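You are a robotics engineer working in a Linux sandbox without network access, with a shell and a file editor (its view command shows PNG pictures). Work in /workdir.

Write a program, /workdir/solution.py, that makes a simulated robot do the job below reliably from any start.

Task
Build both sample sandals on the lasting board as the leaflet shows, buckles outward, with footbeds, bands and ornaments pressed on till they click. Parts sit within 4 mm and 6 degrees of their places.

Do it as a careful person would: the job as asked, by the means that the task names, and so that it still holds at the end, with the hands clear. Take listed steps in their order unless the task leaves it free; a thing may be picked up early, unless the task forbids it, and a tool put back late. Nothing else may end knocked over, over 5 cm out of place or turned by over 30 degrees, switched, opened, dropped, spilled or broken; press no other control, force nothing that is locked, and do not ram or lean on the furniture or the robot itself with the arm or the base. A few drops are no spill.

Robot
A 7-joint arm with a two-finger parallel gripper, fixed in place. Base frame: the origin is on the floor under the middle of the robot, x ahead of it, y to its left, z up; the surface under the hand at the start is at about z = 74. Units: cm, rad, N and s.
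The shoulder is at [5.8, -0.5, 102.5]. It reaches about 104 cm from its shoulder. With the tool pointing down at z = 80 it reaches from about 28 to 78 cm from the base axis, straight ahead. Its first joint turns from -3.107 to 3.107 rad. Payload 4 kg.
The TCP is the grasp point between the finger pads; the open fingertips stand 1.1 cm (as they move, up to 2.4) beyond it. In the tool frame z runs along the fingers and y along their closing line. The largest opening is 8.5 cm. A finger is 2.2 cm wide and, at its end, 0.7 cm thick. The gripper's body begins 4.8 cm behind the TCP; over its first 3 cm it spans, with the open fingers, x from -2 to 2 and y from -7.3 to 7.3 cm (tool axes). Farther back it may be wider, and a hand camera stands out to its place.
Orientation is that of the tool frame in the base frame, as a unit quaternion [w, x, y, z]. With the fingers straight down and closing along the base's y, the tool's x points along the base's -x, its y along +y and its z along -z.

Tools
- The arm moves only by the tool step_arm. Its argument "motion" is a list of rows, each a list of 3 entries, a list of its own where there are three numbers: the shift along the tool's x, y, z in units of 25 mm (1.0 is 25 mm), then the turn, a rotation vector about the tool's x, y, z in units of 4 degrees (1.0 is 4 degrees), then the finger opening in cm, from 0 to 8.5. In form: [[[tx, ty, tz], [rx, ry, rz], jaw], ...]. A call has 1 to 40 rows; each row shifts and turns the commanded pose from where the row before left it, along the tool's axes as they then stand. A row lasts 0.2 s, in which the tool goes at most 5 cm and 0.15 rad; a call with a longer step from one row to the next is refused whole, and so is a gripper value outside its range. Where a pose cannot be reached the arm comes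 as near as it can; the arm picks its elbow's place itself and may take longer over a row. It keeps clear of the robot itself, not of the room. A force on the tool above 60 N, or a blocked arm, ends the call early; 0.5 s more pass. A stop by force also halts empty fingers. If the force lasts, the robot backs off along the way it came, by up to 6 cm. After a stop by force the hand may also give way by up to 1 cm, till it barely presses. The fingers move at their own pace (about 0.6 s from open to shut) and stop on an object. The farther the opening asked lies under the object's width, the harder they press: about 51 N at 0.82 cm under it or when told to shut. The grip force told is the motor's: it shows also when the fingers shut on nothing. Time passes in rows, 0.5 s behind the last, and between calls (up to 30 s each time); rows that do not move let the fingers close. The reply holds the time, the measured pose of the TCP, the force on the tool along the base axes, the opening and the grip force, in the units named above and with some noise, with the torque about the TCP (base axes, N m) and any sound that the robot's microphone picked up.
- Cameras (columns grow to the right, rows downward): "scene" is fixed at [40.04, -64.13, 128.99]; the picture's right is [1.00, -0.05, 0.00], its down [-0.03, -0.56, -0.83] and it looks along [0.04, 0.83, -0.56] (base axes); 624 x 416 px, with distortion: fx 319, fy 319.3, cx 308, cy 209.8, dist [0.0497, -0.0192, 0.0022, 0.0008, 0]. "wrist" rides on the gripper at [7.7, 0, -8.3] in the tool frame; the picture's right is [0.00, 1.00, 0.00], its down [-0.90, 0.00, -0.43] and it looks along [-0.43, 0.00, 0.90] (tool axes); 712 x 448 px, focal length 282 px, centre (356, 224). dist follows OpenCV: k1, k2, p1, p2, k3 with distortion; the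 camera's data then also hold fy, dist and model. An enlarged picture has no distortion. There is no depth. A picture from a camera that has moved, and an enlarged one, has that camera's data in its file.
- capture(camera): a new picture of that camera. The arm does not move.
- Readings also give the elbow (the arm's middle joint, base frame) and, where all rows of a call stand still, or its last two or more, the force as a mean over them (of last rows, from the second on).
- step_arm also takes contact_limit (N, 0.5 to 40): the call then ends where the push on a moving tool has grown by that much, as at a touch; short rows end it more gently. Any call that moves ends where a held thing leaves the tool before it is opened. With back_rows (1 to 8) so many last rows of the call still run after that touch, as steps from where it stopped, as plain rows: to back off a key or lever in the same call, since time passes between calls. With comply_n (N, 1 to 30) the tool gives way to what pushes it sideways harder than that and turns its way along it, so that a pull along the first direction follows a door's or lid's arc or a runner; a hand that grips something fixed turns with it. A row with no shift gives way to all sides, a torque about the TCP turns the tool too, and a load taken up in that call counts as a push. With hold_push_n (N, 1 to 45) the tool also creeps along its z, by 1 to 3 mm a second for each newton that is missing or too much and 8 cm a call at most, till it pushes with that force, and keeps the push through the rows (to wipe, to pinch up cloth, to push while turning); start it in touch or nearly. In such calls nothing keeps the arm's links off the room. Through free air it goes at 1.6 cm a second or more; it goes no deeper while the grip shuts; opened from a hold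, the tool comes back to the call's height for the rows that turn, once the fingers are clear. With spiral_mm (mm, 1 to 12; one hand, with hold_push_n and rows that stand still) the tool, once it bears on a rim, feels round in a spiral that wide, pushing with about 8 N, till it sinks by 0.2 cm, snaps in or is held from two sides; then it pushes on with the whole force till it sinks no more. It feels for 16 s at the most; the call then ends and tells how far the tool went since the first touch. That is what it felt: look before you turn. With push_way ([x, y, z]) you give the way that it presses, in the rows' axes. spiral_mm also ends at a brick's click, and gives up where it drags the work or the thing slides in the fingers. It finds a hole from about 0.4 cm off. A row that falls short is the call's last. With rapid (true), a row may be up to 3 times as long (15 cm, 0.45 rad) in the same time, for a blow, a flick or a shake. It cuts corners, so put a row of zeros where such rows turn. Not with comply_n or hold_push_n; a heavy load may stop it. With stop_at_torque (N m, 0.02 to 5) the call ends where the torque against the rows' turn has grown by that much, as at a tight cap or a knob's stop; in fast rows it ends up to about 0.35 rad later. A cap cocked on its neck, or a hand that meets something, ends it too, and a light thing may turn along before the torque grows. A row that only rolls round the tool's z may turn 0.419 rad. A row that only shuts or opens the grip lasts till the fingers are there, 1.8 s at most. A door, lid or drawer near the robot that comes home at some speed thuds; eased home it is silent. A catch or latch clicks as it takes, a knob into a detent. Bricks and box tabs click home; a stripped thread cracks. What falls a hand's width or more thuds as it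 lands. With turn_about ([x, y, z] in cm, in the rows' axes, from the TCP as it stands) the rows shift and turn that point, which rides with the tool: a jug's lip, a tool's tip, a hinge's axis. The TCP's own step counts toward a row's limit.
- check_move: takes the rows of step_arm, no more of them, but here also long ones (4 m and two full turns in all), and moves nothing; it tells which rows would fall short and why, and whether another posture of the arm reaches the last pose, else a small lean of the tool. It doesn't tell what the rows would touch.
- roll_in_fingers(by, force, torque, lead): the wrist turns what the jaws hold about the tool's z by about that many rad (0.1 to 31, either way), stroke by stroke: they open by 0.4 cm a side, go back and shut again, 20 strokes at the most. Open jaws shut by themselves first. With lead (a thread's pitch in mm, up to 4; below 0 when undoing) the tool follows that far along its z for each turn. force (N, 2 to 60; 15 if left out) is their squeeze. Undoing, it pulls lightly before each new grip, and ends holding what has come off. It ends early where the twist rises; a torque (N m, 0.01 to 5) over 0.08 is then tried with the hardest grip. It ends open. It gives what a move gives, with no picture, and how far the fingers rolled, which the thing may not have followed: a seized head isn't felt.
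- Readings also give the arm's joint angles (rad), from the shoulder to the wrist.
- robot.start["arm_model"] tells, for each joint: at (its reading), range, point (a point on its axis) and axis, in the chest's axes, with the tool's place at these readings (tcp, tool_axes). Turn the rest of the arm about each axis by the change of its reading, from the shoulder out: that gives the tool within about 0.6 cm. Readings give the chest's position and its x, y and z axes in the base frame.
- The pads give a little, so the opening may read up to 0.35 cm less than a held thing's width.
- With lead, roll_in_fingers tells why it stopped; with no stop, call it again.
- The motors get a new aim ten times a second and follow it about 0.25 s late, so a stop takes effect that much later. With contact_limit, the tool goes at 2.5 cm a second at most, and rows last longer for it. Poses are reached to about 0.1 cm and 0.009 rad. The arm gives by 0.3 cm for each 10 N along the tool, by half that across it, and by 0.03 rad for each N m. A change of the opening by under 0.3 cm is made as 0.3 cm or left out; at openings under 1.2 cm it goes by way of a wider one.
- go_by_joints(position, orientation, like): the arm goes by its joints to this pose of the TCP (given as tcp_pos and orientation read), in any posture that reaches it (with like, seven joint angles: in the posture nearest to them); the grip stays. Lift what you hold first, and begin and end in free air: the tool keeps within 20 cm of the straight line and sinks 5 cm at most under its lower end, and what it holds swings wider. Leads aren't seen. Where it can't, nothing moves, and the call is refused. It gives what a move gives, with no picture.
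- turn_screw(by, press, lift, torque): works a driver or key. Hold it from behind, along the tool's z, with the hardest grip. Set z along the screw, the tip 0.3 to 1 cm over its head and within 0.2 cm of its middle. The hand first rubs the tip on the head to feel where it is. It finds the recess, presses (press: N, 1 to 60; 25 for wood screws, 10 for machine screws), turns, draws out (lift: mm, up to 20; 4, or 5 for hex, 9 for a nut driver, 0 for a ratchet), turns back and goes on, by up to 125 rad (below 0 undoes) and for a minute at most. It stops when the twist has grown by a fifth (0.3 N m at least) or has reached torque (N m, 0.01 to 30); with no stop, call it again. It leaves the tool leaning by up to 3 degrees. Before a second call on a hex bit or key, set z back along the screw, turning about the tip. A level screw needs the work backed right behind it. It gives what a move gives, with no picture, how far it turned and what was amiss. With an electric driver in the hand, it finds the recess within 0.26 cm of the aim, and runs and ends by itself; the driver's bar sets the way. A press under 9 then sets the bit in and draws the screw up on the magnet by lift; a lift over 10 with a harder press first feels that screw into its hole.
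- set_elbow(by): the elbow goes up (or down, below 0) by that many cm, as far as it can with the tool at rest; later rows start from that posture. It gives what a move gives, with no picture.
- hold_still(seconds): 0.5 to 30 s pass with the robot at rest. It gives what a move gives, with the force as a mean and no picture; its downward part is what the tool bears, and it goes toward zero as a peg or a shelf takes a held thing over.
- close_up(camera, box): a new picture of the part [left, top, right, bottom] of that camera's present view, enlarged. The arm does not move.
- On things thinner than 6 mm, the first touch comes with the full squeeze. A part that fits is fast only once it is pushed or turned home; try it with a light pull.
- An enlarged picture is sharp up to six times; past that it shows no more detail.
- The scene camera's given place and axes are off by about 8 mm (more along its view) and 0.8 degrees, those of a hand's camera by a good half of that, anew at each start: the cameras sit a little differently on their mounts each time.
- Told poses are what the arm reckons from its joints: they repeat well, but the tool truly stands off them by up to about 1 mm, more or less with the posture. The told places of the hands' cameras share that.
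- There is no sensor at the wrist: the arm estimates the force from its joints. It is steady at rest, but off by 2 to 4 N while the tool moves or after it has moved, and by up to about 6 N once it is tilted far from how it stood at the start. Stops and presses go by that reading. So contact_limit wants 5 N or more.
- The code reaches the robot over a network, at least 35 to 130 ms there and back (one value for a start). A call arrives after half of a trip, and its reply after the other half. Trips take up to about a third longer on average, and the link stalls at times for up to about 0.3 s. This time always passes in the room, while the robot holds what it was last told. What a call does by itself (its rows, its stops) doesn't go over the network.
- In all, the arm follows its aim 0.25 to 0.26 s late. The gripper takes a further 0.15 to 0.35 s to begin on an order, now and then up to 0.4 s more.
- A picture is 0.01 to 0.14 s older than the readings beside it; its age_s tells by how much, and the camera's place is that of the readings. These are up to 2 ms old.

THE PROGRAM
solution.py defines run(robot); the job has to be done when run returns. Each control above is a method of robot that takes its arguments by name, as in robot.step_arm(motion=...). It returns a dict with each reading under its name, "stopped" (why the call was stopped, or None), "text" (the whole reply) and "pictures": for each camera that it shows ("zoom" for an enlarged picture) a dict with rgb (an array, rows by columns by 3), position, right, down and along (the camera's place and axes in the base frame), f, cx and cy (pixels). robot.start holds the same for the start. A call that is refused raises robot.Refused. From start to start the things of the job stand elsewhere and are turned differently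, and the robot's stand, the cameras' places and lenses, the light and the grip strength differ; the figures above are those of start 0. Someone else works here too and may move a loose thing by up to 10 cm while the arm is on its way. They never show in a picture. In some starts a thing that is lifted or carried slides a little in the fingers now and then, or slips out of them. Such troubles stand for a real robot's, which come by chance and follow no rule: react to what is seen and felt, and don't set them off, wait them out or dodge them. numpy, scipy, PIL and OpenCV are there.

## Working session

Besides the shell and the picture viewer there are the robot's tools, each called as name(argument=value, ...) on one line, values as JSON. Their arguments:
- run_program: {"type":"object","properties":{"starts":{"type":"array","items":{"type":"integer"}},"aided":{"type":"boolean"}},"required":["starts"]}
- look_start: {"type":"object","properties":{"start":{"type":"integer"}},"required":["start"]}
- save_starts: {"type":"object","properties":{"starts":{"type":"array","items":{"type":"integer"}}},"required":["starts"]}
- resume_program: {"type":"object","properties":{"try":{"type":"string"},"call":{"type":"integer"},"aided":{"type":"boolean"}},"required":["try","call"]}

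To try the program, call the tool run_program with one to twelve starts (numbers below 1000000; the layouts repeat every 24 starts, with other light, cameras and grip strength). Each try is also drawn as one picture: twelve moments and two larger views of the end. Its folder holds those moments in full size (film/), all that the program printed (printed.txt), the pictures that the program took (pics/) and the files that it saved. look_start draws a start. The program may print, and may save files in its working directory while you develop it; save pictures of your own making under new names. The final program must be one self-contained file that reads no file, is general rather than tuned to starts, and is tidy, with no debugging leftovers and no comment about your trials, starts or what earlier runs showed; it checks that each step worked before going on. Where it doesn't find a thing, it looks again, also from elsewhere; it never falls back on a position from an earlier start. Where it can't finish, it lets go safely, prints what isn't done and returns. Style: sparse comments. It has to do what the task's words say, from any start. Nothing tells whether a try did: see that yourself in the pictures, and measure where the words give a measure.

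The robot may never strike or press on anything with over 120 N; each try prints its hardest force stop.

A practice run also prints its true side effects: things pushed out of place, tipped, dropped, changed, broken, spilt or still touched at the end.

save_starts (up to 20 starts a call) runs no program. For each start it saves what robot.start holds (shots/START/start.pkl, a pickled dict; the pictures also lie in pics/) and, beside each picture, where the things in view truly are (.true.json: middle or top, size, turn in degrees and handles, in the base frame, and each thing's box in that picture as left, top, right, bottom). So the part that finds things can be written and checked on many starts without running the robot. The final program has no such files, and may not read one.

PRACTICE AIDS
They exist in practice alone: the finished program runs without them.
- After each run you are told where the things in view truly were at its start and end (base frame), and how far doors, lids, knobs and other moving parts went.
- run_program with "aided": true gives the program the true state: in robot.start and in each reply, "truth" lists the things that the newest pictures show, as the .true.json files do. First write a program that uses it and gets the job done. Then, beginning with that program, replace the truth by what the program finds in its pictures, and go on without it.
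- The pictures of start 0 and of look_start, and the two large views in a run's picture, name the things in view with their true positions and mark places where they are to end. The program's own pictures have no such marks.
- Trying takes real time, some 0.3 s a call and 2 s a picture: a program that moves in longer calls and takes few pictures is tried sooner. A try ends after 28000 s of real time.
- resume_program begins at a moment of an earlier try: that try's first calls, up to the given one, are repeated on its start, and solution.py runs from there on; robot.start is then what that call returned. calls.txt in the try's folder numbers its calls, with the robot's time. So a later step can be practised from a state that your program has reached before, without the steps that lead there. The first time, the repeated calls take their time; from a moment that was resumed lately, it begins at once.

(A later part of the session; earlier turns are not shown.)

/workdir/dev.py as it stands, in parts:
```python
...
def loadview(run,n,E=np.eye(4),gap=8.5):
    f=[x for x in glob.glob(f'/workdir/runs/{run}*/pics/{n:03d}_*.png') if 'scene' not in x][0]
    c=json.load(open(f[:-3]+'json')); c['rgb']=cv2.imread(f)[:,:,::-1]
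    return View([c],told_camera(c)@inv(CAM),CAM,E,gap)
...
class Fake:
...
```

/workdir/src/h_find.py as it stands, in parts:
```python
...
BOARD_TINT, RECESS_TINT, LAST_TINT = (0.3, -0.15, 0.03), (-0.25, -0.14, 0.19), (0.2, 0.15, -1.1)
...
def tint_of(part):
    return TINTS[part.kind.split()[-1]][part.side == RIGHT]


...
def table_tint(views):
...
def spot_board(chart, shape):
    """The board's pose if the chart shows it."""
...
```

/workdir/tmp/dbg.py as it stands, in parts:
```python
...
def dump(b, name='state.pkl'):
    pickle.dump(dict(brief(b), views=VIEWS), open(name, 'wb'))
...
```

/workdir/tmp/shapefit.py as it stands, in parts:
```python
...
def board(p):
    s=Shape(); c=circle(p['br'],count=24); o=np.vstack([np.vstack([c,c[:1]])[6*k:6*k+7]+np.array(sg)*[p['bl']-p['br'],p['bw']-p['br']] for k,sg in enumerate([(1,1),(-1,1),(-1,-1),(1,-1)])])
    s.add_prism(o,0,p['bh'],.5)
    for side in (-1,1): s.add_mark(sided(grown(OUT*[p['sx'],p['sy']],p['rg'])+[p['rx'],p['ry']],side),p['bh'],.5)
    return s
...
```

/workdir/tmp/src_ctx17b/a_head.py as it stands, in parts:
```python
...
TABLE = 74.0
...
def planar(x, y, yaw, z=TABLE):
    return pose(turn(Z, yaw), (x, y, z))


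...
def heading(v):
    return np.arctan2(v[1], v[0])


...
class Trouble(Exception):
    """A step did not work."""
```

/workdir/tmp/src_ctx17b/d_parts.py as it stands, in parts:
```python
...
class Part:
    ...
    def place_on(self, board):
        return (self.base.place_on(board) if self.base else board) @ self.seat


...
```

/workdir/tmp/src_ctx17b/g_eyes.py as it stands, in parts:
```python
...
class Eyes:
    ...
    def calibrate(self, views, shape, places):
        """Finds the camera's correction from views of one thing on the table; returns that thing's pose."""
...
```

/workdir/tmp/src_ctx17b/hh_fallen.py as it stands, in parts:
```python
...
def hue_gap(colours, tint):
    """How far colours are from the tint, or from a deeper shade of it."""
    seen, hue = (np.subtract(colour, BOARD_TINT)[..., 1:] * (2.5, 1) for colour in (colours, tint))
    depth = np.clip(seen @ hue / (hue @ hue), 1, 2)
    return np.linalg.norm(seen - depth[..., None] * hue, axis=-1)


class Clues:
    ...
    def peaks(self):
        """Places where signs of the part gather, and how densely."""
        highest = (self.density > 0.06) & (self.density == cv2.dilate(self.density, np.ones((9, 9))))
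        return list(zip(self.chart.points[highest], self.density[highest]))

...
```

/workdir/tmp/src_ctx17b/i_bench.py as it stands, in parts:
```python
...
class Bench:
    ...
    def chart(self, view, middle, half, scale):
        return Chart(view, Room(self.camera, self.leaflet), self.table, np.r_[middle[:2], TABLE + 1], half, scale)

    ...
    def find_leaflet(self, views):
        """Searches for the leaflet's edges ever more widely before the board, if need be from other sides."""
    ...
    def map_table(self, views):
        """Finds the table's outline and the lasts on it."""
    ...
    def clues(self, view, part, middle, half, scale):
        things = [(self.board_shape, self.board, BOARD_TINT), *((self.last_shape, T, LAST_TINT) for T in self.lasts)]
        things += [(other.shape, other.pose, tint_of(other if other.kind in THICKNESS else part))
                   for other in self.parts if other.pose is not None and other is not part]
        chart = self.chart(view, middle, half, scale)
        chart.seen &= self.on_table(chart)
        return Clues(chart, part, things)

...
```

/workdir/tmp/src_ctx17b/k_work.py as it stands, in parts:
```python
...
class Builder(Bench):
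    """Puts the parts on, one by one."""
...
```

run_program(starts=[1408,1409,1410,1411,1412,1413,1414,1415,1416,1417,1418,1419])

```text
start 1408: the program ran to its end; ended at 1110 s after 572 calls; force stops 0; side effects: none; picture: runs/086_start1408/film.png
truly, at the start (base frame, cm): left outsole middle [65.0, 10.6, 75.1], turned 97.0 degrees; left midsole middle [65.1, 61.4, 74.5], turned 92.0 degrees; right outsole middle [69.5, 45.9, 75.1], turned -87.0 degrees; right midsole middle [63.8, -0.7, 74.5], turned 85.0 degrees; left footbed middle [65.9, -19.1, 74.5], turned 180.0 degrees; toe band middle [37.4, 3.2, 75.0], turned 165.0 degrees; flower ornament middle [48.5, 51.8, 74.5], turned -35.0 degrees; buckle band middle [41.3, 61.5, 75.0], turned 39.0 degrees; instep band middle [54.2, -14.5, 75.1], turned 99.0 degrees; concho ornament middle [50.0, 8.5, 74.5], turned -176.0 degrees; right footbed middle [52.4, 73.9, 74.5], turned 81.0 degrees; toe band middle [50.6, 42.8, 75.0], turned 158.0 degrees; flower ornament middle [47.1, 2.3, 74.5], turned 38.0 degrees; buckle band middle [46.2, -7.5, 75.0], turned -104.0 degrees; instep band middle [28.3, 65.6, 75.1], turned -167.0 degrees; concho ornament middle [55.2, 47.4, 74.5], turned -21.0 degrees
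truly, at the end (base frame, cm): left outsole middle [62.2, 22.8, 76.7], turned 90.0 degrees; left midsole middle [62.1, 22.8, 76.9], turned 90.0 degrees; right outsole middle [62.1, 33.3, 76.7], turned 90.0 degrees; right midsole middle [62.1, 33.3, 76.9], turned 89.0 degrees; left footbed middle [62.2, 22.8, 78.0], turned 90.0 degrees; toe band middle [55.5, 23.0, 79.8], turned 90.0 degrees; flower ornament middle [55.5, 23.0, 81.8], turned -45.0 degrees; buckle band middle [59.4, 22.7, 80.1], turned 90.0 degrees; instep band middle [63.3, 22.6, 80.8], turned -90.0 degrees; concho ornament middle [63.3, 22.6, 83.8], turned 165.0 degrees; right footbed middle [62.1, 33.3, 78.0], turned 90.0 degrees; toe band middle [55.5, 33.1, 79.8], turned 89.0 degrees; flower ornament middle [55.5, 33.1, 81.8], turned 134.0 degrees; buckle band middle [59.4, 33.5, 80.1], turned 90.0 degrees; instep band middle [63.3, 33.5, 80.8], turned 90.0 degrees; concho ornament middle [63.3, 33.5, 83.8], turned -21.0 degrees
Both sandals are built.

start 1409: the program ran to its end; ended at 1098 s after 576 calls; force stops 0; side effects: none; picture: runs/086_start1409/film.png
truly, at the start (base frame, cm): left outsole middle [71.3, 5.5, 75.1], turned 91.0 degrees; left midsole middle [70.2, 50.5, 74.5], turned 92.0 degrees; right outsole middle [72.5, 40.3, 75.1], turned -90.0 degrees; right midsole middle [67.9, -5.0, 74.5], turned 85.0 degrees; left footbed middle [66.1, -23.2, 74.5], turned 18.0 degrees; toe band middle [51.7, -1.5, 75.0], turned -148.0 degrees; flower ornament middle [50.1, 31.5, 74.5], turned 119.0 degrees; buckle band middle [35.0, 51.0, 75.0], turned 61.0 degrees; instep band middle [53.8, -22.6, 75.1], turned 60.0 degrees; concho ornament middle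 [57.0, 5.3, 74.5], turned -144.0 degrees; right footbed middle [64.3, 65.5, 74.5], turned 101.0 degrees; toe band middle [55.7, 42.4, 75.0], turned -175.0 degrees; flower ornament middle [50.9, 24.4, 74.5], turned 106.0 degrees; buckle band middle [42.1, -3.8, 75.0], turned -23.0 degrees; instep band middle [36.4, 66.9, 75.1], turned 23.0 degrees; concho ornament middle [51.8, 52.3, 74.5], turned 140.0 degrees
truly, at the end (base frame, cm): left outsole middle [67.2, 17.7, 76.7], turned 90.0 degrees; left midsole middle [67.2, 17.7, 76.9], turned 90.0 degrees; right outsole middle [67.1, 28.4, 76.7], turned 90.0 degrees; right midsole middle [67.0, 28.4, 76.9], turned 90.0 degrees; left footbed middle [67.2, 17.7, 78.0], turned 90.0 degrees; toe band middle [60.5, 18.0, 79.8], turned 90.0 degrees; flower ornament middle [60.5, 18.0, 81.8], turned 90.0 degrees; buckle band middle [64.4, 17.6, 80.1], turned 90.0 degrees; instep band middle [68.3, 17.6, 80.8], turned -90.0 degrees; concho ornament middle [68.3, 17.6, 83.8], turned -95.0 degrees; right footbed middle [67.1, 28.4, 78.0], turned 90.0 degrees; toe band middle [60.5, 28.2, 79.8], turned 90.0 degrees; flower ornament middle [60.5, 28.2, 81.8], turned 90.0 degrees; buckle band middle [64.3, 28.5, 80.1], turned 90.0 degrees; instep band middle [68.3, 28.5, 80.8], turned 89.0 degrees; concho ornament middle [68.3, 28.5, 83.8], turned 110.0 degrees
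Both sandals are built.

start 1410: the program ran to its end; ended at 1015 s after 521 calls; force stops 0; side effects: none; picture: runs/086_start1410/film.png
truly, at the start (base frame, cm): left outsole middle [73.9, 10.7, 75.1], turned 95.0 degrees; left midsole middle [72.8, 55.7, 74.5], turned 91.0 degrees; right outsole middle [73.6, 46.5, 75.1], turned 90.0 degrees; right midsole middle [72.8, 0.4, 74.5], turned 87.0 degrees; left footbed middle [71.5, -21.6, 74.5], turned -45.0 degrees; toe band middle [55.5, 16.6, 76.0], turned 90.0 degrees; flower ornament middle [54.8, 29.2, 74.5], turned 0.0 degrees; buckle band middle [41.6, 60.1, 75.0], turned -43.0 degrees; instep band middle [48.8, 1.8, 75.1], turned 68.0 degrees; concho ornament middle [57.4, -14.7, 74.5], turned -124.0 degrees; right footbed middle [64.3, 69.7, 74.5], turned -72.0 degrees; toe band middle [56.8, 56.4, 75.0], turned 117.0 degrees; flower ornament middle [55.0, 25.0, 74.5], turned 92.0 degrees; buckle band middle [69.9, -7.8, 75.0], turned -172.0 degrees; instep band middle [56.8, 47.8, 75.1], turned -3.0 degrees; concho ornament middle [55.6, 42.4, 74.5], turned -176.0 degrees
truly, at the end (base frame, cm): left outsole middle [72.2, 22.8, 76.7], turned 90.0 degrees; left midsole middle [72.2, 22.8, 76.9], turned 89.0 degrees; right outsole middle [72.1, 33.3, 76.7], turned 90.0 degrees; right midsole middle [72.0, 33.3, 76.9], turned 90.0 degrees; left footbed middle [72.2, 22.8, 78.0], turned 89.0 degrees; toe band middle [65.5, 23.1, 79.8], turned 89.0 degrees; flower ornament middle [65.5, 23.1, 81.8], turned -1.0 degrees; buckle band middle [69.4, 22.7, 80.1], turned 90.0 degrees; instep band middle [73.3, 22.7, 80.8], turned 89.0 degrees; concho ornament middle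 [73.3, 22.7, 83.8], turned -121.0 degrees; right footbed middle [72.1, 33.3, 78.0], turned 90.0 degrees; toe band middle [65.5, 33.1, 79.8], turned 90.0 degrees; flower ornament middle [65.5, 33.1, 81.8], turned 90.0 degrees; buckle band middle [69.3, 33.5, 80.1], turned 90.0 degrees; instep band middle [73.3, 33.5, 80.8], turned 90.0 degrees; concho ornament middle [73.3, 33.5, 83.8], turned 152.0 degrees
left outsole: it is not where it was
right footbed: its top cannot be reached
Both sandals are built.

start 1411: the program ran to its end; ended at 930 s after 552 calls; force stops 0; side effects: none; picture: runs/086_start1411/film.png
truly, at the start (base frame, cm): left outsole middle [64.9, 5.7, 75.1], turned 97.0 degrees; left midsole middle [63.9, 51.6, 74.5], turned 90.0 degrees; right outsole middle [65.3, 40.4, 75.1], turned 83.0 degrees; right midsole middle [62.5, -5.5, 74.5], turned 89.0 degrees; left footbed middle [64.0, -15.0, 74.5], turned 89.0 degrees; toe band middle [47.8, 3.5, 76.0], turned 102.0 degrees; flower ornament middle [45.6, 30.5, 74.5], turned -170.0 degrees; buckle band middle [43.8, 54.4, 75.0], turned 103.0 degrees; instep band middle [50.1, -24.9, 75.1], turned 144.0 degrees; concho ornament middle [45.2, 13.6, 74.5], turned 31.0 degrees; right footbed middle [60.1, 68.2, 74.5], turned 35.0 degrees; toe band middle [47.2, 39.6, 75.0], turned -109.0 degrees; flower ornament middle [35.6, -3.6, 74.5], turned 32.0 degrees; buckle band middle [48.8, -6.0, 75.0], turned 93.0 degrees; instep band middle [35.4, 65.4, 75.1], turned -132.0 degrees; concho ornament middle [31.4, 51.6, 74.5], turned 60.0 degrees
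truly, at the end (base frame, cm): left outsole middle [62.1, 17.9, 76.7], turned 90.0 degrees; left midsole middle [62.0, 17.9, 76.9], turned 90.0 degrees; right outsole middle [62.2, 28.3, 76.7], turned 90.0 degrees; right midsole middle [62.2, 28.3, 76.9], turned 90.0 degrees; left footbed middle [62.1, 17.9, 78.0], turned 90.0 degrees; toe band middle [55.5, 18.1, 79.8], turned 90.0 degrees; flower ornament middle [55.5, 18.1, 81.8], turned 180.0 degrees; buckle band middle [59.3, 17.7, 80.1], turned 90.0 degrees; instep band middle [63.3, 17.7, 80.8], turned 90.0 degrees; concho ornament middle [63.3, 17.7, 83.8], turned -13.0 degrees; right footbed middle [62.2, 28.3, 78.0], turned 90.0 degrees; toe band middle [55.5, 28.0, 79.8], turned 90.0 degrees; flower ornament middle [55.5, 28.0, 81.8], turned 90.0 degrees; buckle band middle [59.4, 28.4, 80.1], turned 90.0 degrees; instep band middle [63.3, 28.4, 80.8], turned 90.0 degrees; concho ornament middle [63.3, 28.4, 83.8], turned 45.0 degrees
Both sandals are built.

start 1412: the program ran to its end; ended at 913 s after 485 calls; force stops 0; side effects: none; picture: runs/086_start1412/film.png
truly, at the start (base frame, cm): left outsole middle [66.3, 9.6, 75.1], turned 94.0 degrees; left midsole middle [62.4, 56.9, 74.5], turned 91.0 degrees; right outsole middle [63.6, 46.5, 75.1], turned 87.0 degrees; right midsole middle [62.9, -2.0, 74.5], turned 92.0 degrees; left footbed middle [73.2, -16.8, 74.5], turned 121.0 degrees; toe band middle [37.8, 0.2, 75.0], turned -25.0 degrees; flower ornament middle [47.0, 0.6, 74.5], turned 171.0 degrees; buckle band middle [38.4, 70.1, 75.0], turned -179.0 degrees; instep band middle [56.9, -11.2, 75.1], turned -165.0 degrees; concho ornament middle [50.1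, 11.1, 74.5], turned -101.0 degrees; right footbed middle [63.0, 66.8, 74.5], turned 86.0 degrees; toe band middle [35.6, 57.8, 75.0], turned -11.0 degrees; flower ornament middle [47.9, 55.6, 74.5], turned -107.0 degrees; buckle band middle [50.2, -20.3, 75.0], turned 31.0 degrees; instep band middle [53.2, 77.8, 75.1], turned 126.0 degrees; concho ornament middle [47.1, 43.3, 74.5], turned -128.0 degrees
truly, at the end (base frame, cm): left outsole middle [61.9, 22.7, 76.7], turned 90.0 degrees; left midsole middle [62.0, 22.7, 76.9], turned 90.0 degrees; right outsole middle [62.1, 33.2, 76.7], turned 90.0 degrees; right midsole middle [62.1, 33.3, 76.9], turned 89.0 degrees; left footbed middle [61.9, 22.7, 78.0], turned 90.0 degrees; toe band middle [37.8, 0.2, 75.0], turned -25.0 degrees; flower ornament middle [47.0, 0.6, 74.5], turned 171.0 degrees; buckle band middle [38.4, 70.1, 75.0], turned -179.0 degrees; instep band middle [74.5, 13.0, 76.2], turned -72.0 degrees; concho ornament middle [50.1, 11.1, 74.5], turned -101.0 degrees; right footbed middle [62.1, 33.2, 78.0], turned 89.0 degrees; toe band middle [35.6, 57.8, 75.0], turned -11.0 degrees; flower ornament middle [47.9, 55.6, 74.5], turned -107.0 degrees; buckle band middle [50.2, -20.3, 75.0], turned 31.0 degrees; instep band middle [53.2, 77.8, 75.1], turned 126.0 degrees; concho ornament middle [47.1, 43.3, 74.5], turned -128.0 degrees
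left instep band: the arm stopped on its way: the held thing left the tool; the commanded pose is now the measured one
left instep band: it was not found
left instep band: it was not found
left instep band: it was not found
left instep band: it was not found
Stopped: the left instep band would not go on.
Not done: left instep band, right instep band, left buckle band, right buckle band, left toe band, right toe band, left concho, right concho, left flower, right flower.

start 1413: the program ran to its end; ended at 1037 s after 558 calls; force stops 0; side effects: none; picture: runs/086_start1413/film.png
truly, at the start (base frame, cm): left outsole middle [73.8, -0.4, 75.1], turned 93.0 degrees; left midsole middle [71.8, 50.1, 74.5], turned 90.0 degrees; right outsole middle [73.0, 35.5, 75.1], turned 88.0 degrees; right midsole middle [72.1, -10.4, 74.5], turned 90.0 degrees; left footbed middle [80.5, -27.3, 74.5], turned -107.0 degrees; toe band middle [57.9, 1.8, 75.0], turned -70.0 degrees; flower ornament middle [55.3, 22.6, 74.5], turned 79.0 degrees; buckle band middle [48.4, 57.9, 75.0], turned 124.0 degrees; instep band middle [58.6, -25.4, 75.1], turned 119.0 degrees; concho ornament middle [55.4, 8.9, 74.5], turned 77.0 degrees; right footbed middle [73.2, 61.8, 74.5], turned -96.0 degrees; toe band middle [57.2, 37.4, 75.0], turned 69.0 degrees; flower ornament middle [55.7, 15.7, 74.5], turned 118.0 degrees; buckle band middle [52.9, -8.1, 75.0], turned -156.0 degrees; instep band middle [47.9, 48.8, 75.1], turned -50.0 degrees; concho ornament middle [55.5, 30.1, 74.5], turned 86.0 degrees
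truly, at the end (base frame, cm): left outsole middle [72.0, 12.7, 76.7], turned 90.0 degrees; left midsole middle [72.1, 12.7, 76.9], turned 90.0 degrees; right outsole middle [72.1, 23.2, 76.7], turned 90.0 degrees; right midsole middle [72.1, 23.2, 76.9], turned 90.0 degrees; left footbed middle [72.0, 12.7, 78.0], turned 90.0 degrees; toe band middle [65.4, 12.9, 79.8], turned 90.0 degrees; flower ornament middle [65.4, 12.9, 81.8], turned 45.0 degrees; buckle band middle [69.3, 12.6, 80.1], turned 90.0 degrees; instep band middle [73.2, 12.6, 80.8], turned 90.0 degrees; concho ornament middle [73.2, 12.6, 83.8], turned 107.0 degrees; right footbed middle [72.1, 23.2, 78.0], turned 90.0 degrees; toe band middle [65.4, 23.0, 79.8], turned 89.0 degrees; flower ornament middle [65.4, 23.0, 81.8], turned 134.0 degrees; buckle band middle [69.3, 23.4, 80.1], turned 90.0 degrees; instep band middle [73.2, 23.3, 80.8], turned 90.0 degrees; concho ornament middle [73.2, 23.3, 83.8], turned 41.0 degrees
Both sandals are built.

start 1414: the program ran to its end; ended at 1411 s after 1713 calls; force stops 0; side effects: none; picture: runs/086_start1414/film.png
truly, at the start (base frame, cm): left outsole middle [71.0, 14.6, 75.1], turned 94.0 degrees; left midsole middle [74.6, 60.9, 74.5], turned 83.0 degrees; right outsole middle [68.5, 49.9, 75.1], turned 87.0 degrees; right midsole middle [66.9, 4.3, 74.5], turned 87.0 degrees; left footbed middle [73.2, -13.2, 74.5], turned 24.0 degrees; toe band middle [48.9, 6.8, 75.0], turned -119.0 degrees; flower ornament middle [51.3, 15.6, 74.5], turned -14.0 degrees; buckle band middle [51.5, 65.1, 75.0], turned -74.0 degrees; instep band middle [53.9, -15.1, 75.1], turned 146.0 degrees; concho ornament middle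 [51.4, 22.1, 74.5], turned 92.0 degrees; right footbed middle [61.6, 74.8, 74.5], turned 92.0 degrees; toe band middle [34.5, 66.8, 75.0], turned 39.0 degrees; flower ornament middle [50.3, 26.6, 74.5], turned 70.0 degrees; buckle band middle [53.7, -6.5, 75.0], turned 12.0 degrees; instep band middle [52.2, 48.8, 75.1], turned 105.0 degrees; concho ornament middle [50.4, 57.3, 74.5], turned 17.0 degrees
truly, at the end (base frame, cm): left outsole middle [67.0, 27.8, 76.7], turned 90.0 degrees; left midsole middle [67.0, 27.8, 76.9], turned 90.0 degrees; right outsole middle [67.1, 38.3, 76.7], turned 90.0 degrees; right midsole middle [67.1, 38.3, 76.9], turned 90.0 degrees; left footbed middle [67.0, 27.8, 78.0], turned 89.0 degrees; toe band middle [60.4, 28.1, 79.8], turned 90.0 degrees; flower ornament middle [60.4, 28.1, 81.8], turned 90.0 degrees; buckle band middle [64.2, 27.7, 80.1], turned 89.0 degrees; instep band middle [68.2, 27.6, 80.8], turned 89.0 degrees; concho ornament middle [68.2, 27.6, 83.8], turned 91.0 degrees; right footbed middle [67.1, 38.3, 78.0], turned 90.0 degrees; toe band middle [60.5, 38.1, 79.8], turned 90.0 degrees; flower ornament middle [60.5, 38.1, 81.8], turned 44.0 degrees; buckle band middle [64.3, 38.5, 80.1], turned 89.0 degrees; instep band middle [68.3, 38.4, 80.8], turned 89.0 degrees; concho ornament middle [68.3, 38.4, 83.8], turned 52.0 degrees
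left buckle band: it is not where it was
right concho: it is not where it was
right concho: the arm stopped on its way: the held thing left the tool; the commanded pose is now the measured one
right footbed: its top cannot be reached
Both sandals are built.

start 1415: the program ran to its end; ended at 983 s after 543 calls; force stops 0; side effects: none; picture: runs/086_start1415/film.png
truly, at the start (base frame, cm): left outsole middle [63.0, 0.5, 75.1], turned 92.0 degrees; left midsole middle [69.1, 45.9, 74.5], turned 98.0 degrees; right outsole middle [64.2, 34.5, 75.1], turned 88.0 degrees; right midsole middle [64.6, -9.2, 74.5], turned 91.0 degrees; left footbed middle [57.0, -27.9, 74.5], turned -10.0 degrees; toe band middle [45.7, -8.4, 75.0], turned 136.0 degrees; flower ornament middle [46.0, -0.3, 74.5], turned 44.0 degrees; buckle band middle [27.1, 47.0, 75.0], turned -5.0 degrees; instep band middle [47.1, -17.9, 75.1], turned -9.0 degrees; concho ornament middle [45.3, 5.9, 74.5], turned 113.0 degrees; right footbed middle [62.1, 64.3, 74.5], turned 14.0 degrees; toe band middle [38.9, 45.1, 75.0], turned -180.0 degrees; flower ornament middle [45.5, 17.0, 74.5], turned 113.0 degrees; buckle band middle [29.2, -8.2, 75.0], turned -136.0 degrees; instep band middle [46.8, 42.8, 75.1], turned 175.0 degrees; concho ornament middle [45.5, 29.7, 74.5], turned 81.0 degrees
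truly, at the end (base frame, cm): left outsole middle [62.1, 12.7, 76.7], turned 90.0 degrees; left midsole middle [62.1, 12.7, 76.9], turned 90.0 degrees; right outsole middle [62.1, 23.4, 76.7], turned 90.0 degrees; right midsole middle [62.1, 23.4, 76.9], turned 90.0 degrees; left footbed middle [62.1, 12.7, 78.0], turned 90.0 degrees; toe band middle [55.5, 12.9, 79.8], turned -90.0 degrees; flower ornament middle [55.5, 12.9, 81.8], turned 45.0 degrees; buckle band middle [59.4, 12.6, 80.1], turned 90.0 degrees; instep band middle [63.3, 12.5, 80.8], turned 90.0 degrees; concho ornament middle [63.3, 12.5, 83.8], turned 147.0 degrees; right footbed middle [62.1, 23.4, 78.0], turned 90.0 degrees; toe band middle [55.4, 23.1, 79.8], turned -90.0 degrees; flower ornament middle [55.4, 23.1, 81.8], turned 90.0 degrees; buckle band middle [59.3, 23.5, 80.1], turned 90.0 degrees; instep band middle [63.3, 23.5, 80.8], turned 90.0 degrees; concho ornament middle [63.3, 23.5, 83.8], turned 96.0 degrees
Both sandals are built.

start 1416: the program ran to its end; ended at 1080 s after 587 calls; force stops 0; side effects: none; picture: runs/086_start1416/film.png
truly, at the start (base frame, cm): left outsole middle [63.0, 10.5, 75.1], turned 92.0 degrees; left midsole middle [72.7, 58.9, 74.5], turned 88.0 degrees; right outsole middle [62.1, 45.8, 75.1], turned 93.0 degrees; right midsole middle [70.6, 0.4, 74.5], turned 90.0 degrees; left footbed middle [62.9, -18.4, 74.5], turned -37.0 degrees; toe band middle [47.1, 7.7, 75.0], turned 7.0 degrees; flower ornament middle [46.6, 44.9, 74.5], turned -92.0 degrees; buckle band middle [41.3, 54.1, 75.0], turned -56.0 degrees; instep band middle [36.6, 1.7, 75.1], turned 54.0 degrees; concho ornament middle [46.0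, 15.3, 74.5], turned 112.0 degrees; right footbed middle [61.8, 74.9, 74.5], turned 46.0 degrees; toe band middle [43.9, 73.1, 75.0], turned 171.0 degrees; flower ornament middle [45.0, 28.5, 74.5], turned 168.0 degrees; buckle band middle [51.4, -0.9, 75.0], turned -91.0 degrees; instep band middle [46.4, 66.1, 75.1], turned 105.0 degrees; concho ornament middle [50.8, 53.7, 74.5], turned -17.0 degrees
truly, at the end (base frame, cm): left outsole middle [62.1, 22.8, 76.7], turned 90.0 degrees; left midsole middle [62.2, 22.7, 76.9], turned 90.0 degrees; right outsole middle [62.0, 33.3, 76.7], turned 90.0 degrees; right midsole middle [62.0, 33.3, 76.9], turned 89.0 degrees; left footbed middle [62.1, 22.8, 78.0], turned 90.0 degrees; toe band middle [55.5, 23.0, 79.8], turned 90.0 degrees; flower ornament middle [55.5, 23.0, 81.8], turned -135.0 degrees; buckle band middle [59.4, 22.6, 80.1], turned 90.0 degrees; instep band middle [63.3, 22.6, 80.8], turned 90.0 degrees; concho ornament middle [63.3, 22.6, 83.8], turned 82.0 degrees; right footbed middle [62.0, 33.3, 78.0], turned 90.0 degrees; toe band middle [55.4, 33.1, 79.8], turned 90.0 degrees; flower ornament middle [55.4, 33.1, 81.8], turned 180.0 degrees; buckle band middle [59.2, 33.5, 80.1], turned 90.0 degrees; instep band middle [63.2, 33.5, 80.8], turned 89.0 degrees; concho ornament middle [63.2, 33.5, 83.8], turned -18.0 degrees
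Both sandals are built.

start 1417: the program ran to its end; ended at 1252 s after 642 calls; force stops 0; side effects: none; picture: runs/086_start1417/film.png
truly, at the start (base frame, cm): left outsole middle [68.3, -4.7, 75.1], turned 91.0 degrees; left midsole middle [70.6, 40.9, 74.5], turned -96.0 degrees; right outsole middle [70.0, 30.0, 75.1], turned 92.0 degrees; right midsole middle [66.8, -16.8, 74.5], turned 85.0 degrees; left footbed middle [71.2, -31.2, 74.5], turned 103.0 degrees; toe band middle [53.2, -3.9, 76.0], turned 121.0 degrees; flower ornament middle [39.5, 41.1, 74.5], turned -6.0 degrees; buckle band middle [51.2, 60.5, 75.0], turned -168.0 degrees; instep band middle [69.9, -38.0, 75.2], turned -172.0 degrees; concho ornament middle [41.5, -14.4, 74.5], turned 82.0 degrees; right footbed middle [75.6, 60.5, 74.5], turned 99.0 degrees; toe band middle [51.7, 45.7, 75.0], turned 84.0 degrees; flower ornament middle [50.0, 23.0, 74.5], turned 124.0 degrees; buckle band middle [48.5, -12.9, 75.0], turned -40.0 degrees; instep band middle [39.7, 52.0, 75.1], turned 145.0 degrees; concho ornament middle [53.6, 33.1, 74.5], turned 84.0 degrees
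truly, at the end (base frame, cm): left outsole middle [67.1, 7.8, 76.7], turned 90.0 degrees; left midsole middle [67.2, 7.8, 76.9], turned 89.0 degrees; right outsole middle [67.0, 18.3, 76.7], turned 90.0 degrees; right midsole middle [67.0, 18.4, 76.9], turned 90.0 degrees; left footbed middle [67.1, 7.8, 78.0], turned 90.0 degrees; toe band middle [60.5, 8.0, 79.8], turned 90.0 degrees; flower ornament middle [60.5, 8.0, 81.8], turned -45.0 degrees; buckle band middle [64.4, 7.7, 80.1], turned 90.0 degrees; instep band middle [68.3, 7.6, 80.8], turned -90.0 degrees; concho ornament middle [68.3, 7.6, 83.8], turned 66.0 degrees; right footbed middle [67.0, 18.3, 78.0], turned 90.0 degrees; toe band middle [60.4, 18.1, 79.8], turned 90.0 degrees; flower ornament middle [60.4, 18.1, 81.8], turned 135.0 degrees; buckle band middle [64.2, 18.5, 80.1], turned 90.0 degrees; instep band middle [68.2, 18.5, 80.8], turned 90.0 degrees; concho ornament middle [68.2, 18.5, 83.8], turned 53.0 degrees
left outsole: it cannot be put on as it is held
left midsole: it cannot be put on as it is held
left instep band: the arm stopped on its way: the held thing left the tool; the commanded pose is now the measured one
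left instep band: the arm stopped on its way: the held thing left the tool; the commanded pose is now the measured one
Both sandals are built.

start 1418: the program ran to its end; ended at 952 s after 530 calls; force stops 0; side effects: none; picture: runs/086_start1418/film.png
truly, at the start (base frame, cm): left outsole middle [64.9, 4.9, 75.1], turned 85.0 degrees; left midsole middle [59.8, 53.3, 74.5], turned 82.0 degrees; right outsole middle [65.6, 40.5, 75.1], turned 90.0 degrees; right midsole middle [63.4, -7.0, 74.5], turned 88.0 degrees; left footbed middle [76.8, -23.1, 74.5], turned -119.0 degrees; toe band middle [45.2, 6.0, 76.0], turned 87.0 degrees; flower ornament middle [46.5, 23.7, 74.5], turned 94.0 degrees; buckle band middle [37.9, 61.7, 75.0], turned 141.0 degrees; instep band middle [50.9, -19.8, 75.1], turned -137.0 degrees; concho ornament middle [50.2, 6.6, 74.5], turned 87.0 degrees; right footbed middle [56.1, 67.1, 74.5], turned -105.0 degrees; toe band middle [42.3, 50.5, 75.0], turned -12.0 degrees; flower ornament middle [36.6, -3.9, 74.5], turned -28.0 degrees; buckle band middle [47.7, -9.2, 75.0], turned -74.0 degrees; instep band middle [28.7, 56.1, 75.1], turned 83.0 degrees; concho ornament middle [48.0, 39.7, 74.5], turned 18.0 degrees
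truly, at the end (base frame, cm): left outsole middle [62.2, 17.8, 76.7], turned 90.0 degrees; left midsole middle [62.2, 17.8, 76.9], turned 90.0 degrees; right outsole middle [62.1, 28.2, 76.7], turned 90.0 degrees; right midsole middle [62.1, 28.3, 76.9], turned 90.0 degrees; left footbed middle [62.2, 17.8, 78.0], turned 90.0 degrees; toe band middle [55.5, 18.0, 79.8], turned 90.0 degrees; flower ornament middle [55.5, 18.0, 81.8], turned -90.0 degrees; buckle band middle [59.4, 17.6, 80.1], turned 90.0 degrees; instep band middle [63.3, 17.6, 80.8], turned 90.0 degrees; concho ornament middle [63.3, 17.6, 83.8], turned 73.0 degrees; right footbed middle [62.1, 28.2, 78.0], turned 90.0 degrees; toe band middle [55.5, 28.0, 79.8], turned 90.0 degrees; flower ornament middle [55.5, 28.0, 81.8], turned 0.0 degrees; buckle band middle [59.4, 28.4, 80.1], turned 89.0 degrees; instep band middle [63.3, 28.4, 80.8], turned 90.0 degrees; concho ornament middle [63.3, 28.4, 83.8], turned 7.0 degrees
Both sandals are built.

start 1419: the program ran to its end; ended at 1122 s after 597 calls; force stops 0; side effects: none; picture: runs/086_start1419/film.png
truly, at the start (base frame, cm): left outsole middle [9.2, -60.5, 75.1], turned 2.0 degrees; left midsole middle [59.2, -60.8, 74.5], turned -16.0 degrees; right outsole middle [44.8, -59.2, 75.1], turned -1.0 degrees; right midsole middle [-0.5, -57.5, 74.5], turned -2.0 degrees; left footbed middle [-12.6, -67.2, 74.5], turned 16.0 degrees; toe band middle [12.3, -44.7, 76.0], turned -24.0 degrees; flower ornament middle [54.5, -32.8, 74.5], turned 2.0 degrees; buckle band middle [56.6, -42.5, 75.0], turned -51.0 degrees; instep band middle [-17.2, -43.3, 75.1], turned -145.0 degrees; concho ornament middle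 [18.8, -39.7, 74.5], turned 167.0 degrees; right footbed middle [74.2, -56.0, 74.5], turned 179.0 degrees; toe band middle [67.5, -37.4, 75.0], turned -104.0 degrees; flower ornament middle [2.0, -40.5, 74.5], turned 119.0 degrees; buckle band middle [-4.7, -41.4, 75.0], turned 1.0 degrees; instep band middle [76.3, -34.7, 75.1], turned -83.0 degrees; concho ornament middle [48.6, -39.5, 74.5], turned -33.0 degrees
truly, at the end (base frame, cm): left outsole middle [22.8, -57.1, 76.7], turned 0.0 degrees; left midsole middle [22.8, -57.1, 76.9], turned 0.0 degrees; right outsole middle [33.1, -57.0, 76.7], turned 0.0 degrees; right midsole middle [33.1, -57.0, 76.9], turned 0.0 degrees; left footbed middle [22.8, -57.1, 78.0], turned 0.0 degrees; toe band middle [23.0, -50.4, 79.8], turned 0.0 degrees; flower ornament middle [23.0, -50.4, 81.8], turned 45.0 degrees; buckle band middle [22.7, -54.3, 80.1], turned 0.0 degrees; instep band middle [22.6, -58.2, 80.8], turned 0.0 degrees; concho ornament middle [22.6, -58.2, 83.8], turned 122.0 degrees; right footbed middle [33.1, -57.0, 78.0], turned 0.0 degrees; toe band middle [32.9, -50.4, 79.8], turned 0.0 degrees; flower ornament middle [32.9, -50.4, 81.8], turned 135.0 degrees; buckle band middle [33.3, -54.2, 80.1], turned 0.0 degrees; instep band middle [33.3, -58.2, 80.8], turned 0.0 degrees; concho ornament middle [33.3, -58.2, 83.8], turned -63.0 degrees
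left midsole: the arm stopped in row 4: the held thing left the tool; the commanded pose is now the measured one
right midsole: the fingers came down on something
right footbed: it cannot be put on as it is held
right buckle band: it is not where it was
Both sandals are built.
```

```bash
cd /workdir; R=runs/086_start1412; grep -v "close_up" $R/calls.txt | sed -n '150,260p' | awk '{printf "%s:%s ",$1,substr($4,1,4)}'; ls $R/pics | grep png | tail -125 | tr '\n' ' '
```

```text
186:step 187:go_b 189:step 190:go_b 192:step 193:step 194:step 195:step 196:go_b 197:go_b 198:capt 199:go_b 200:capt 201:step 202:step 203:step 204:step 205:step 206:step 207:step 208:step 209:step 210:step 211:step 212:step 214:step 215:go_b 216:step 217:step 218:step 219:step 220:step 221:step 222:step 223:step 224:step 225:step 227:step 228:go_b 230:step 231:step 232:step 233:step 234:go_b 235:go_b 236:step 237:step 238:go_b 240:go_b 242:go_b 244:go_b 246:go_b 248:go_b 250:go_b 252:go_b 254:go_b 256:go_b 258:go_b 260:go_b 262:go_b 264:go_b 266:step 267:go_b 269:step 270:step 271:step 272:step 273:step 274:step 275:step 276:go_b 278:go_b 280:go_b 282:go_b 284:go_b 286:go_b 288:go_b 290:go_b 292:go_b 294:go_b 295:go_b 297:go_b 299:go_b 300:go_b 302:go_b 303:go_b 305:go_b 307:go_b 309:go_b 311:go_b 312:go_b 314:step 315:go_b 317:go_b 319:go_b 321:go_b 323:go_b 325:go_b 327:go_b 329:go_b 331:go_b 333:go_b 335:go_b 337:go_b 339:go_b 341:go_b 343:go_b 345:go_b 347:go_b 349:go_b 350:go_b 169_wrist.png 171_wrist.png 179_zoom.png 182_zoom.png 190_zoom.png 192_wrist.png 206_zoom.png 209_zoom.png 220_zoom.png 224_zoom.png 231_wrist.png 233_wrist.png 247_zoom.png 261_zoom.png 264_zoom.png 276_zoom.png 279_zoom.png 281_zoom.png 283_zoom.png 285_zoom.png 287_zoom.png 289_zoom.png 292_zoom.png 294_zoom.png 296_zoom.png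 298_zoom.png 300_zoom.png 302_zoom.png 304_zoom.png 308_zoom.png 318_zoom.png 320_zoom.png 322_zoom.png 324_zoom.png 326_zoom.png 328_zoom.png 330_zoom.png 332_zoom.png 334_zoom.png 338_zoom.png 340_zoom.png 343_zoom.png 346_zoom.png 348_zoom.png 350_zoom.png 352_zoom.png 356_zoom.png 359_zoom.png 361_zoom.png 363_zoom.png 365_zoom.png 367_zoom.png 369_zoom.png 371_zoom.png 373_zoom.png 376_zoom.png 378_zoom.png 380_zoom.png 382_zoom.png 384_zoom.png 386_zoom.png 388_zoom.png 390_zoom.png 392_zoom.png 396_zoom.png 398_zoom.png 401_zoom.png 403_zoom.png 406_zoom.png 408_zoom.png 411_zoom.png 414_zoom.png 416_zoom.png 419_zoom.png 421_zoom.png 423_zoom.png 425_zoom.png 427_zoom.png 429_zoom.png 431_zoom.png 434_zoom.png 436_zoom.png 438_zoom.png 440_zoom.png 442_zoom.png 444_zoom.png 446_zoom.png 448_zoom.png 450_zoom.png 452_zoom.png 454_zoom.png 458_zoom.png 460_zoom.png 463_zoom.png 465_zoom.png 468_zoom.png 470_zoom.png 473_zoom.png 475_zoom.png 478_zoom.png 481_zoom.png 483_zoom.png 485_zoom.png 487_zoom.png 489_zoom.png 491_zoom.png 493_zoom.png 495_zoom.png 497_zoom.png 499_zoom.png 502_zoom.png 504_zoom.png 506_zoom.png 508_zoom.png 510_zoom.png 512_zoom.png 514_zoom.png 517_zoom.png 519_zoom.png 521_zoom.png 525_zoom.png 527_zoom.png 529_zoom.png 531_zoom.png 534_zoom.png 
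```

View /workdir/runs/086_start1412/film.png

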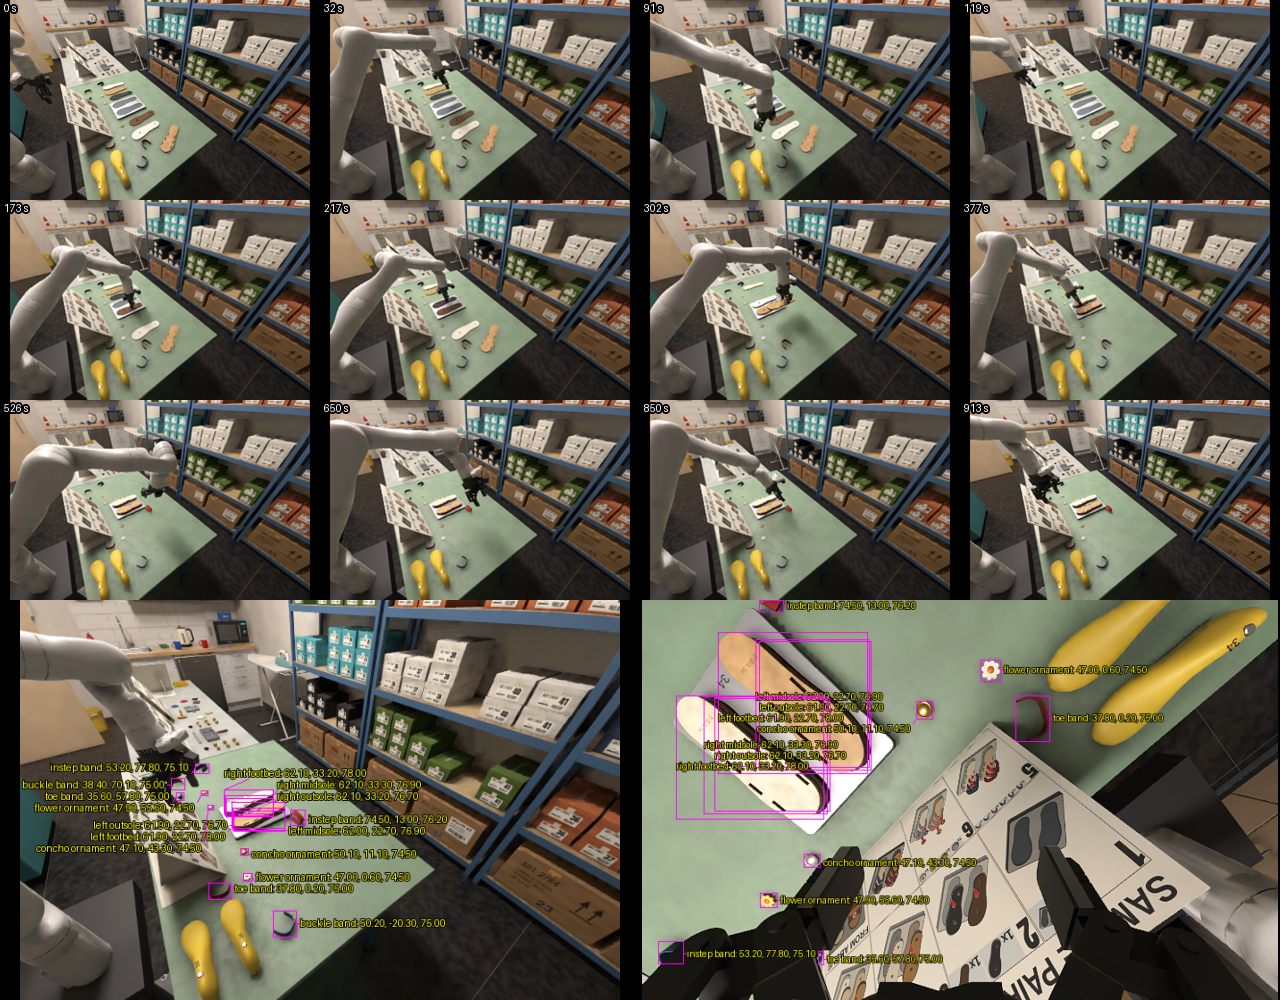

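```bash
cd /workdir; P=runs/086_start1412/pics; python3 mont.py tmp/a.png 6 0.3 $(ls $P/*.png | awk -F/ '{n=substr($NF,1,3)+0; if (n>=318 && n<=406) print}' | head -36); grep -n "rests" -B1 -A6 src/d_parts.py | sed -n 1,70p
```

```text
186-class Part:
187:    """A part of one sandal: its shape, how it rests and is held, where it is, and where it belongs on its base."""
188-
189-    def __init__(self, kind, side, base):
190-        self.kind, self.side, self.base = kind, side, base
191-        self.name = f"{'left' if side == LEFT else 'right'} {kind}"
192-        self.pose, self.done, self.clicked, self.upset = None, False, False, False
193-        self.picks = self.presses = self.shoves = self.vain_searches = 0
194-        self.clicks = kind not in ('outsole', 'midsole')
195:        self.rests, turns = [np.eye(4)], 1
196-        if kind in THICKNESS:
197-            self.shape, grasps = sole_shape(kind, side), sole_grasps(kind, side)
198-            self.seat = shift(z=THICKNESS[base.kind]) if base else shift(0, side * SANDAL_Y, BOARD_TOP - RECESS)
199-            self.depth = PEG_TOP - sum(THICKNESS[below.kind] for below in self.bases()) if base else RECESS
200-            self.top = np.array([1.4, 0, THICKNESS[kind]])
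201-        elif kind in BANDS:
--
206-            turns = 1 if kind == 'buckle band' else 2
207:            self.rests += [lying(kind, 1), lying(kind, -1)][:3 - turns]
208-        else:
209-            self.shape, grasps = ornament_shape(kind), ornament_grasps(kind)
210-            self.seat, self.depth, self.top = shift(*base.top), STUD, Z
211-            turns = 8 if kind == 'flower' else 24
212:            self.rests += [self.set_down(turn(Y, -np.pi / 2) @ turn(Z, np.pi / 8 * (kind == 'flower')))]
213-        self.symmetries = pose(turn(Z, np.arange(turns) * 2 * np.pi / turns))
214-        self.grasps, self.widths, self.costs = map(np.array, zip(*grasps))
215-        self.twins = KDTree(self.grasps.reshape(-1, 16)).query(
216-            (self.symmetries[:, None] @ self.grasps).reshape(turns, -1, 16))[1]
217-        self.points = np.vstack([self.top, *(ring for hull in self.shape.hulls for ring in hull)])
218-        self.size = np.ptp(self.points, axis=0).max()
```

View /workdir/tmp/a.png

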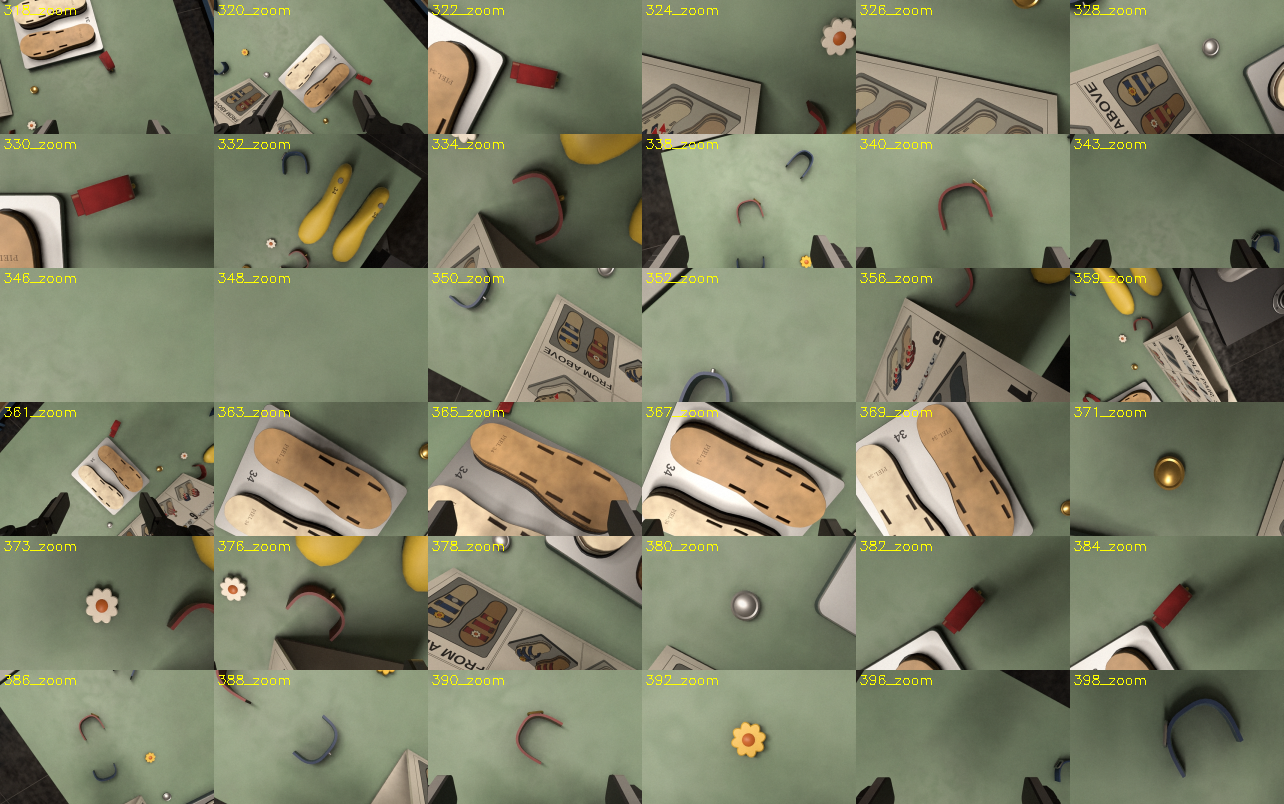

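```bash
cd /workdir; cat > tmp/w4.py <<'E'
exec(open('dev.py').read())
run='086_start1412'
ns=[int(os.path.basename(f)[:3]) for f in sorted(glob.glob(f'runs/{run}/pics/*_zoom.png'))]
b=Builder(Fake(1412)); V=[loadview(run,n) for n in ns[:8]]
b.table=table_tint(V[:1]); print(b.table)
b.board=spot_board(b.chart(V[0],V[0].camera[:3,3],60,2),b.board_shape); b.board=planar(*b.board[:2,3],heading(b.board[:,0])); print(b.board[:3,3])
it=iter(V[4:]); real=b.look_at; b.look_at=lambda *a,**k: next(it)
b.find_leaflet([V[1]]); b.calibrate([V[1]]); views=V[1:4]
for v in views: v.camera=v.told@b.eyes.correction
def no(*a,**k): raise Trouble('x')
b.look_at=no; b.map_table(views)
for p in b.parts[:6]: p.pose,p.done=p.place_on(b.board),True
p=b.parts[6]; print(p.name, tint_of(p), 'tol', 0.1+0.35*hue_gap(BOARD_TINT,tint_of(p)))
pickle.dump(b.__dict__|{'arm':None,'eyes':None,'look_at':None,'corr':b.eyes.correction},open('tmp/b1412.pkl','wb')) if 0 else 0
for n in (318,320,361,322,330,382,384):
    v=loadview(run,n,b.eyes.correction); eye=v.camera[:3,3]
    c=b.clues(v,p,eye,1.1*(eye[2]-TABLE),6) if n in (318,320,361) else b.clues(v,p,np.array([74.5,13,75]),p.size/2+7.5,12)
    ch=c.chart; m=ch.seen&(np.linalg.norm(ch.points[...,:2]-[74.5,13],axis=-1)<5)&(ch.colours[...,1]<-.3)
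    print(n,eye.round(),[(q[:2].round(1).tolist(),round(float(d),2)) for q,d in sorted(c.peaks(),key=lambda k:-k[1])[:4]],'band colour',np.median(ch.colours[m],0) if m.any() else None,np.percentile(hue_gap(ch.colours[m],tint_of(p)),[25,50,75]) if m.any() else None)
E
timeout 300 python3 tmp/w4.py
```

```text
[ 4.813  0.152 -0.124]
[61.904 28.341 74.   ]
left instep band (-0.49, -0.42, -0.58) tol 0.41842787644928325
318 [ 71.   0. 114.] [([74.5, 14.0], 0.65)] band colour [-0.667 -0.621 -0.932] [0.047 0.081 0.109]
320 [ 67.  31. 116.] [([74.7, 12.6], 0.54)] band colour [-0.889 -0.698 -1.083] [0.068 0.1   0.133]
361 [ 67.  25. 116.] [([74.8, 12.9], 0.57), ([36.8, -0.6], 0.45)] band colour [-0.846 -0.693 -1.074] [0.07  0.103 0.137]
322 [ 76.  14. 103.] [([74.2, 13.3], 0.58)] band colour [-0.714 -0.69  -1.055] [0.073 0.104 0.132]
330 [ 74.  12. 102.] [([74.4, 13.4], 0.58)] band colour [-0.65  -0.685 -1.052] [0.071 0.1   0.128]
382 [ 75.  12. 102.] [([74.3, 13.4], 0.57)] band colour [-1.022 -0.67  -1.059] [0.043 0.077 0.114]
384 [ 74.  12. 102.] [([74.5, 13.4], 0.57)] band colour [-0.891 -0.673 -1.045] [0.052 0.083 0.118]
```

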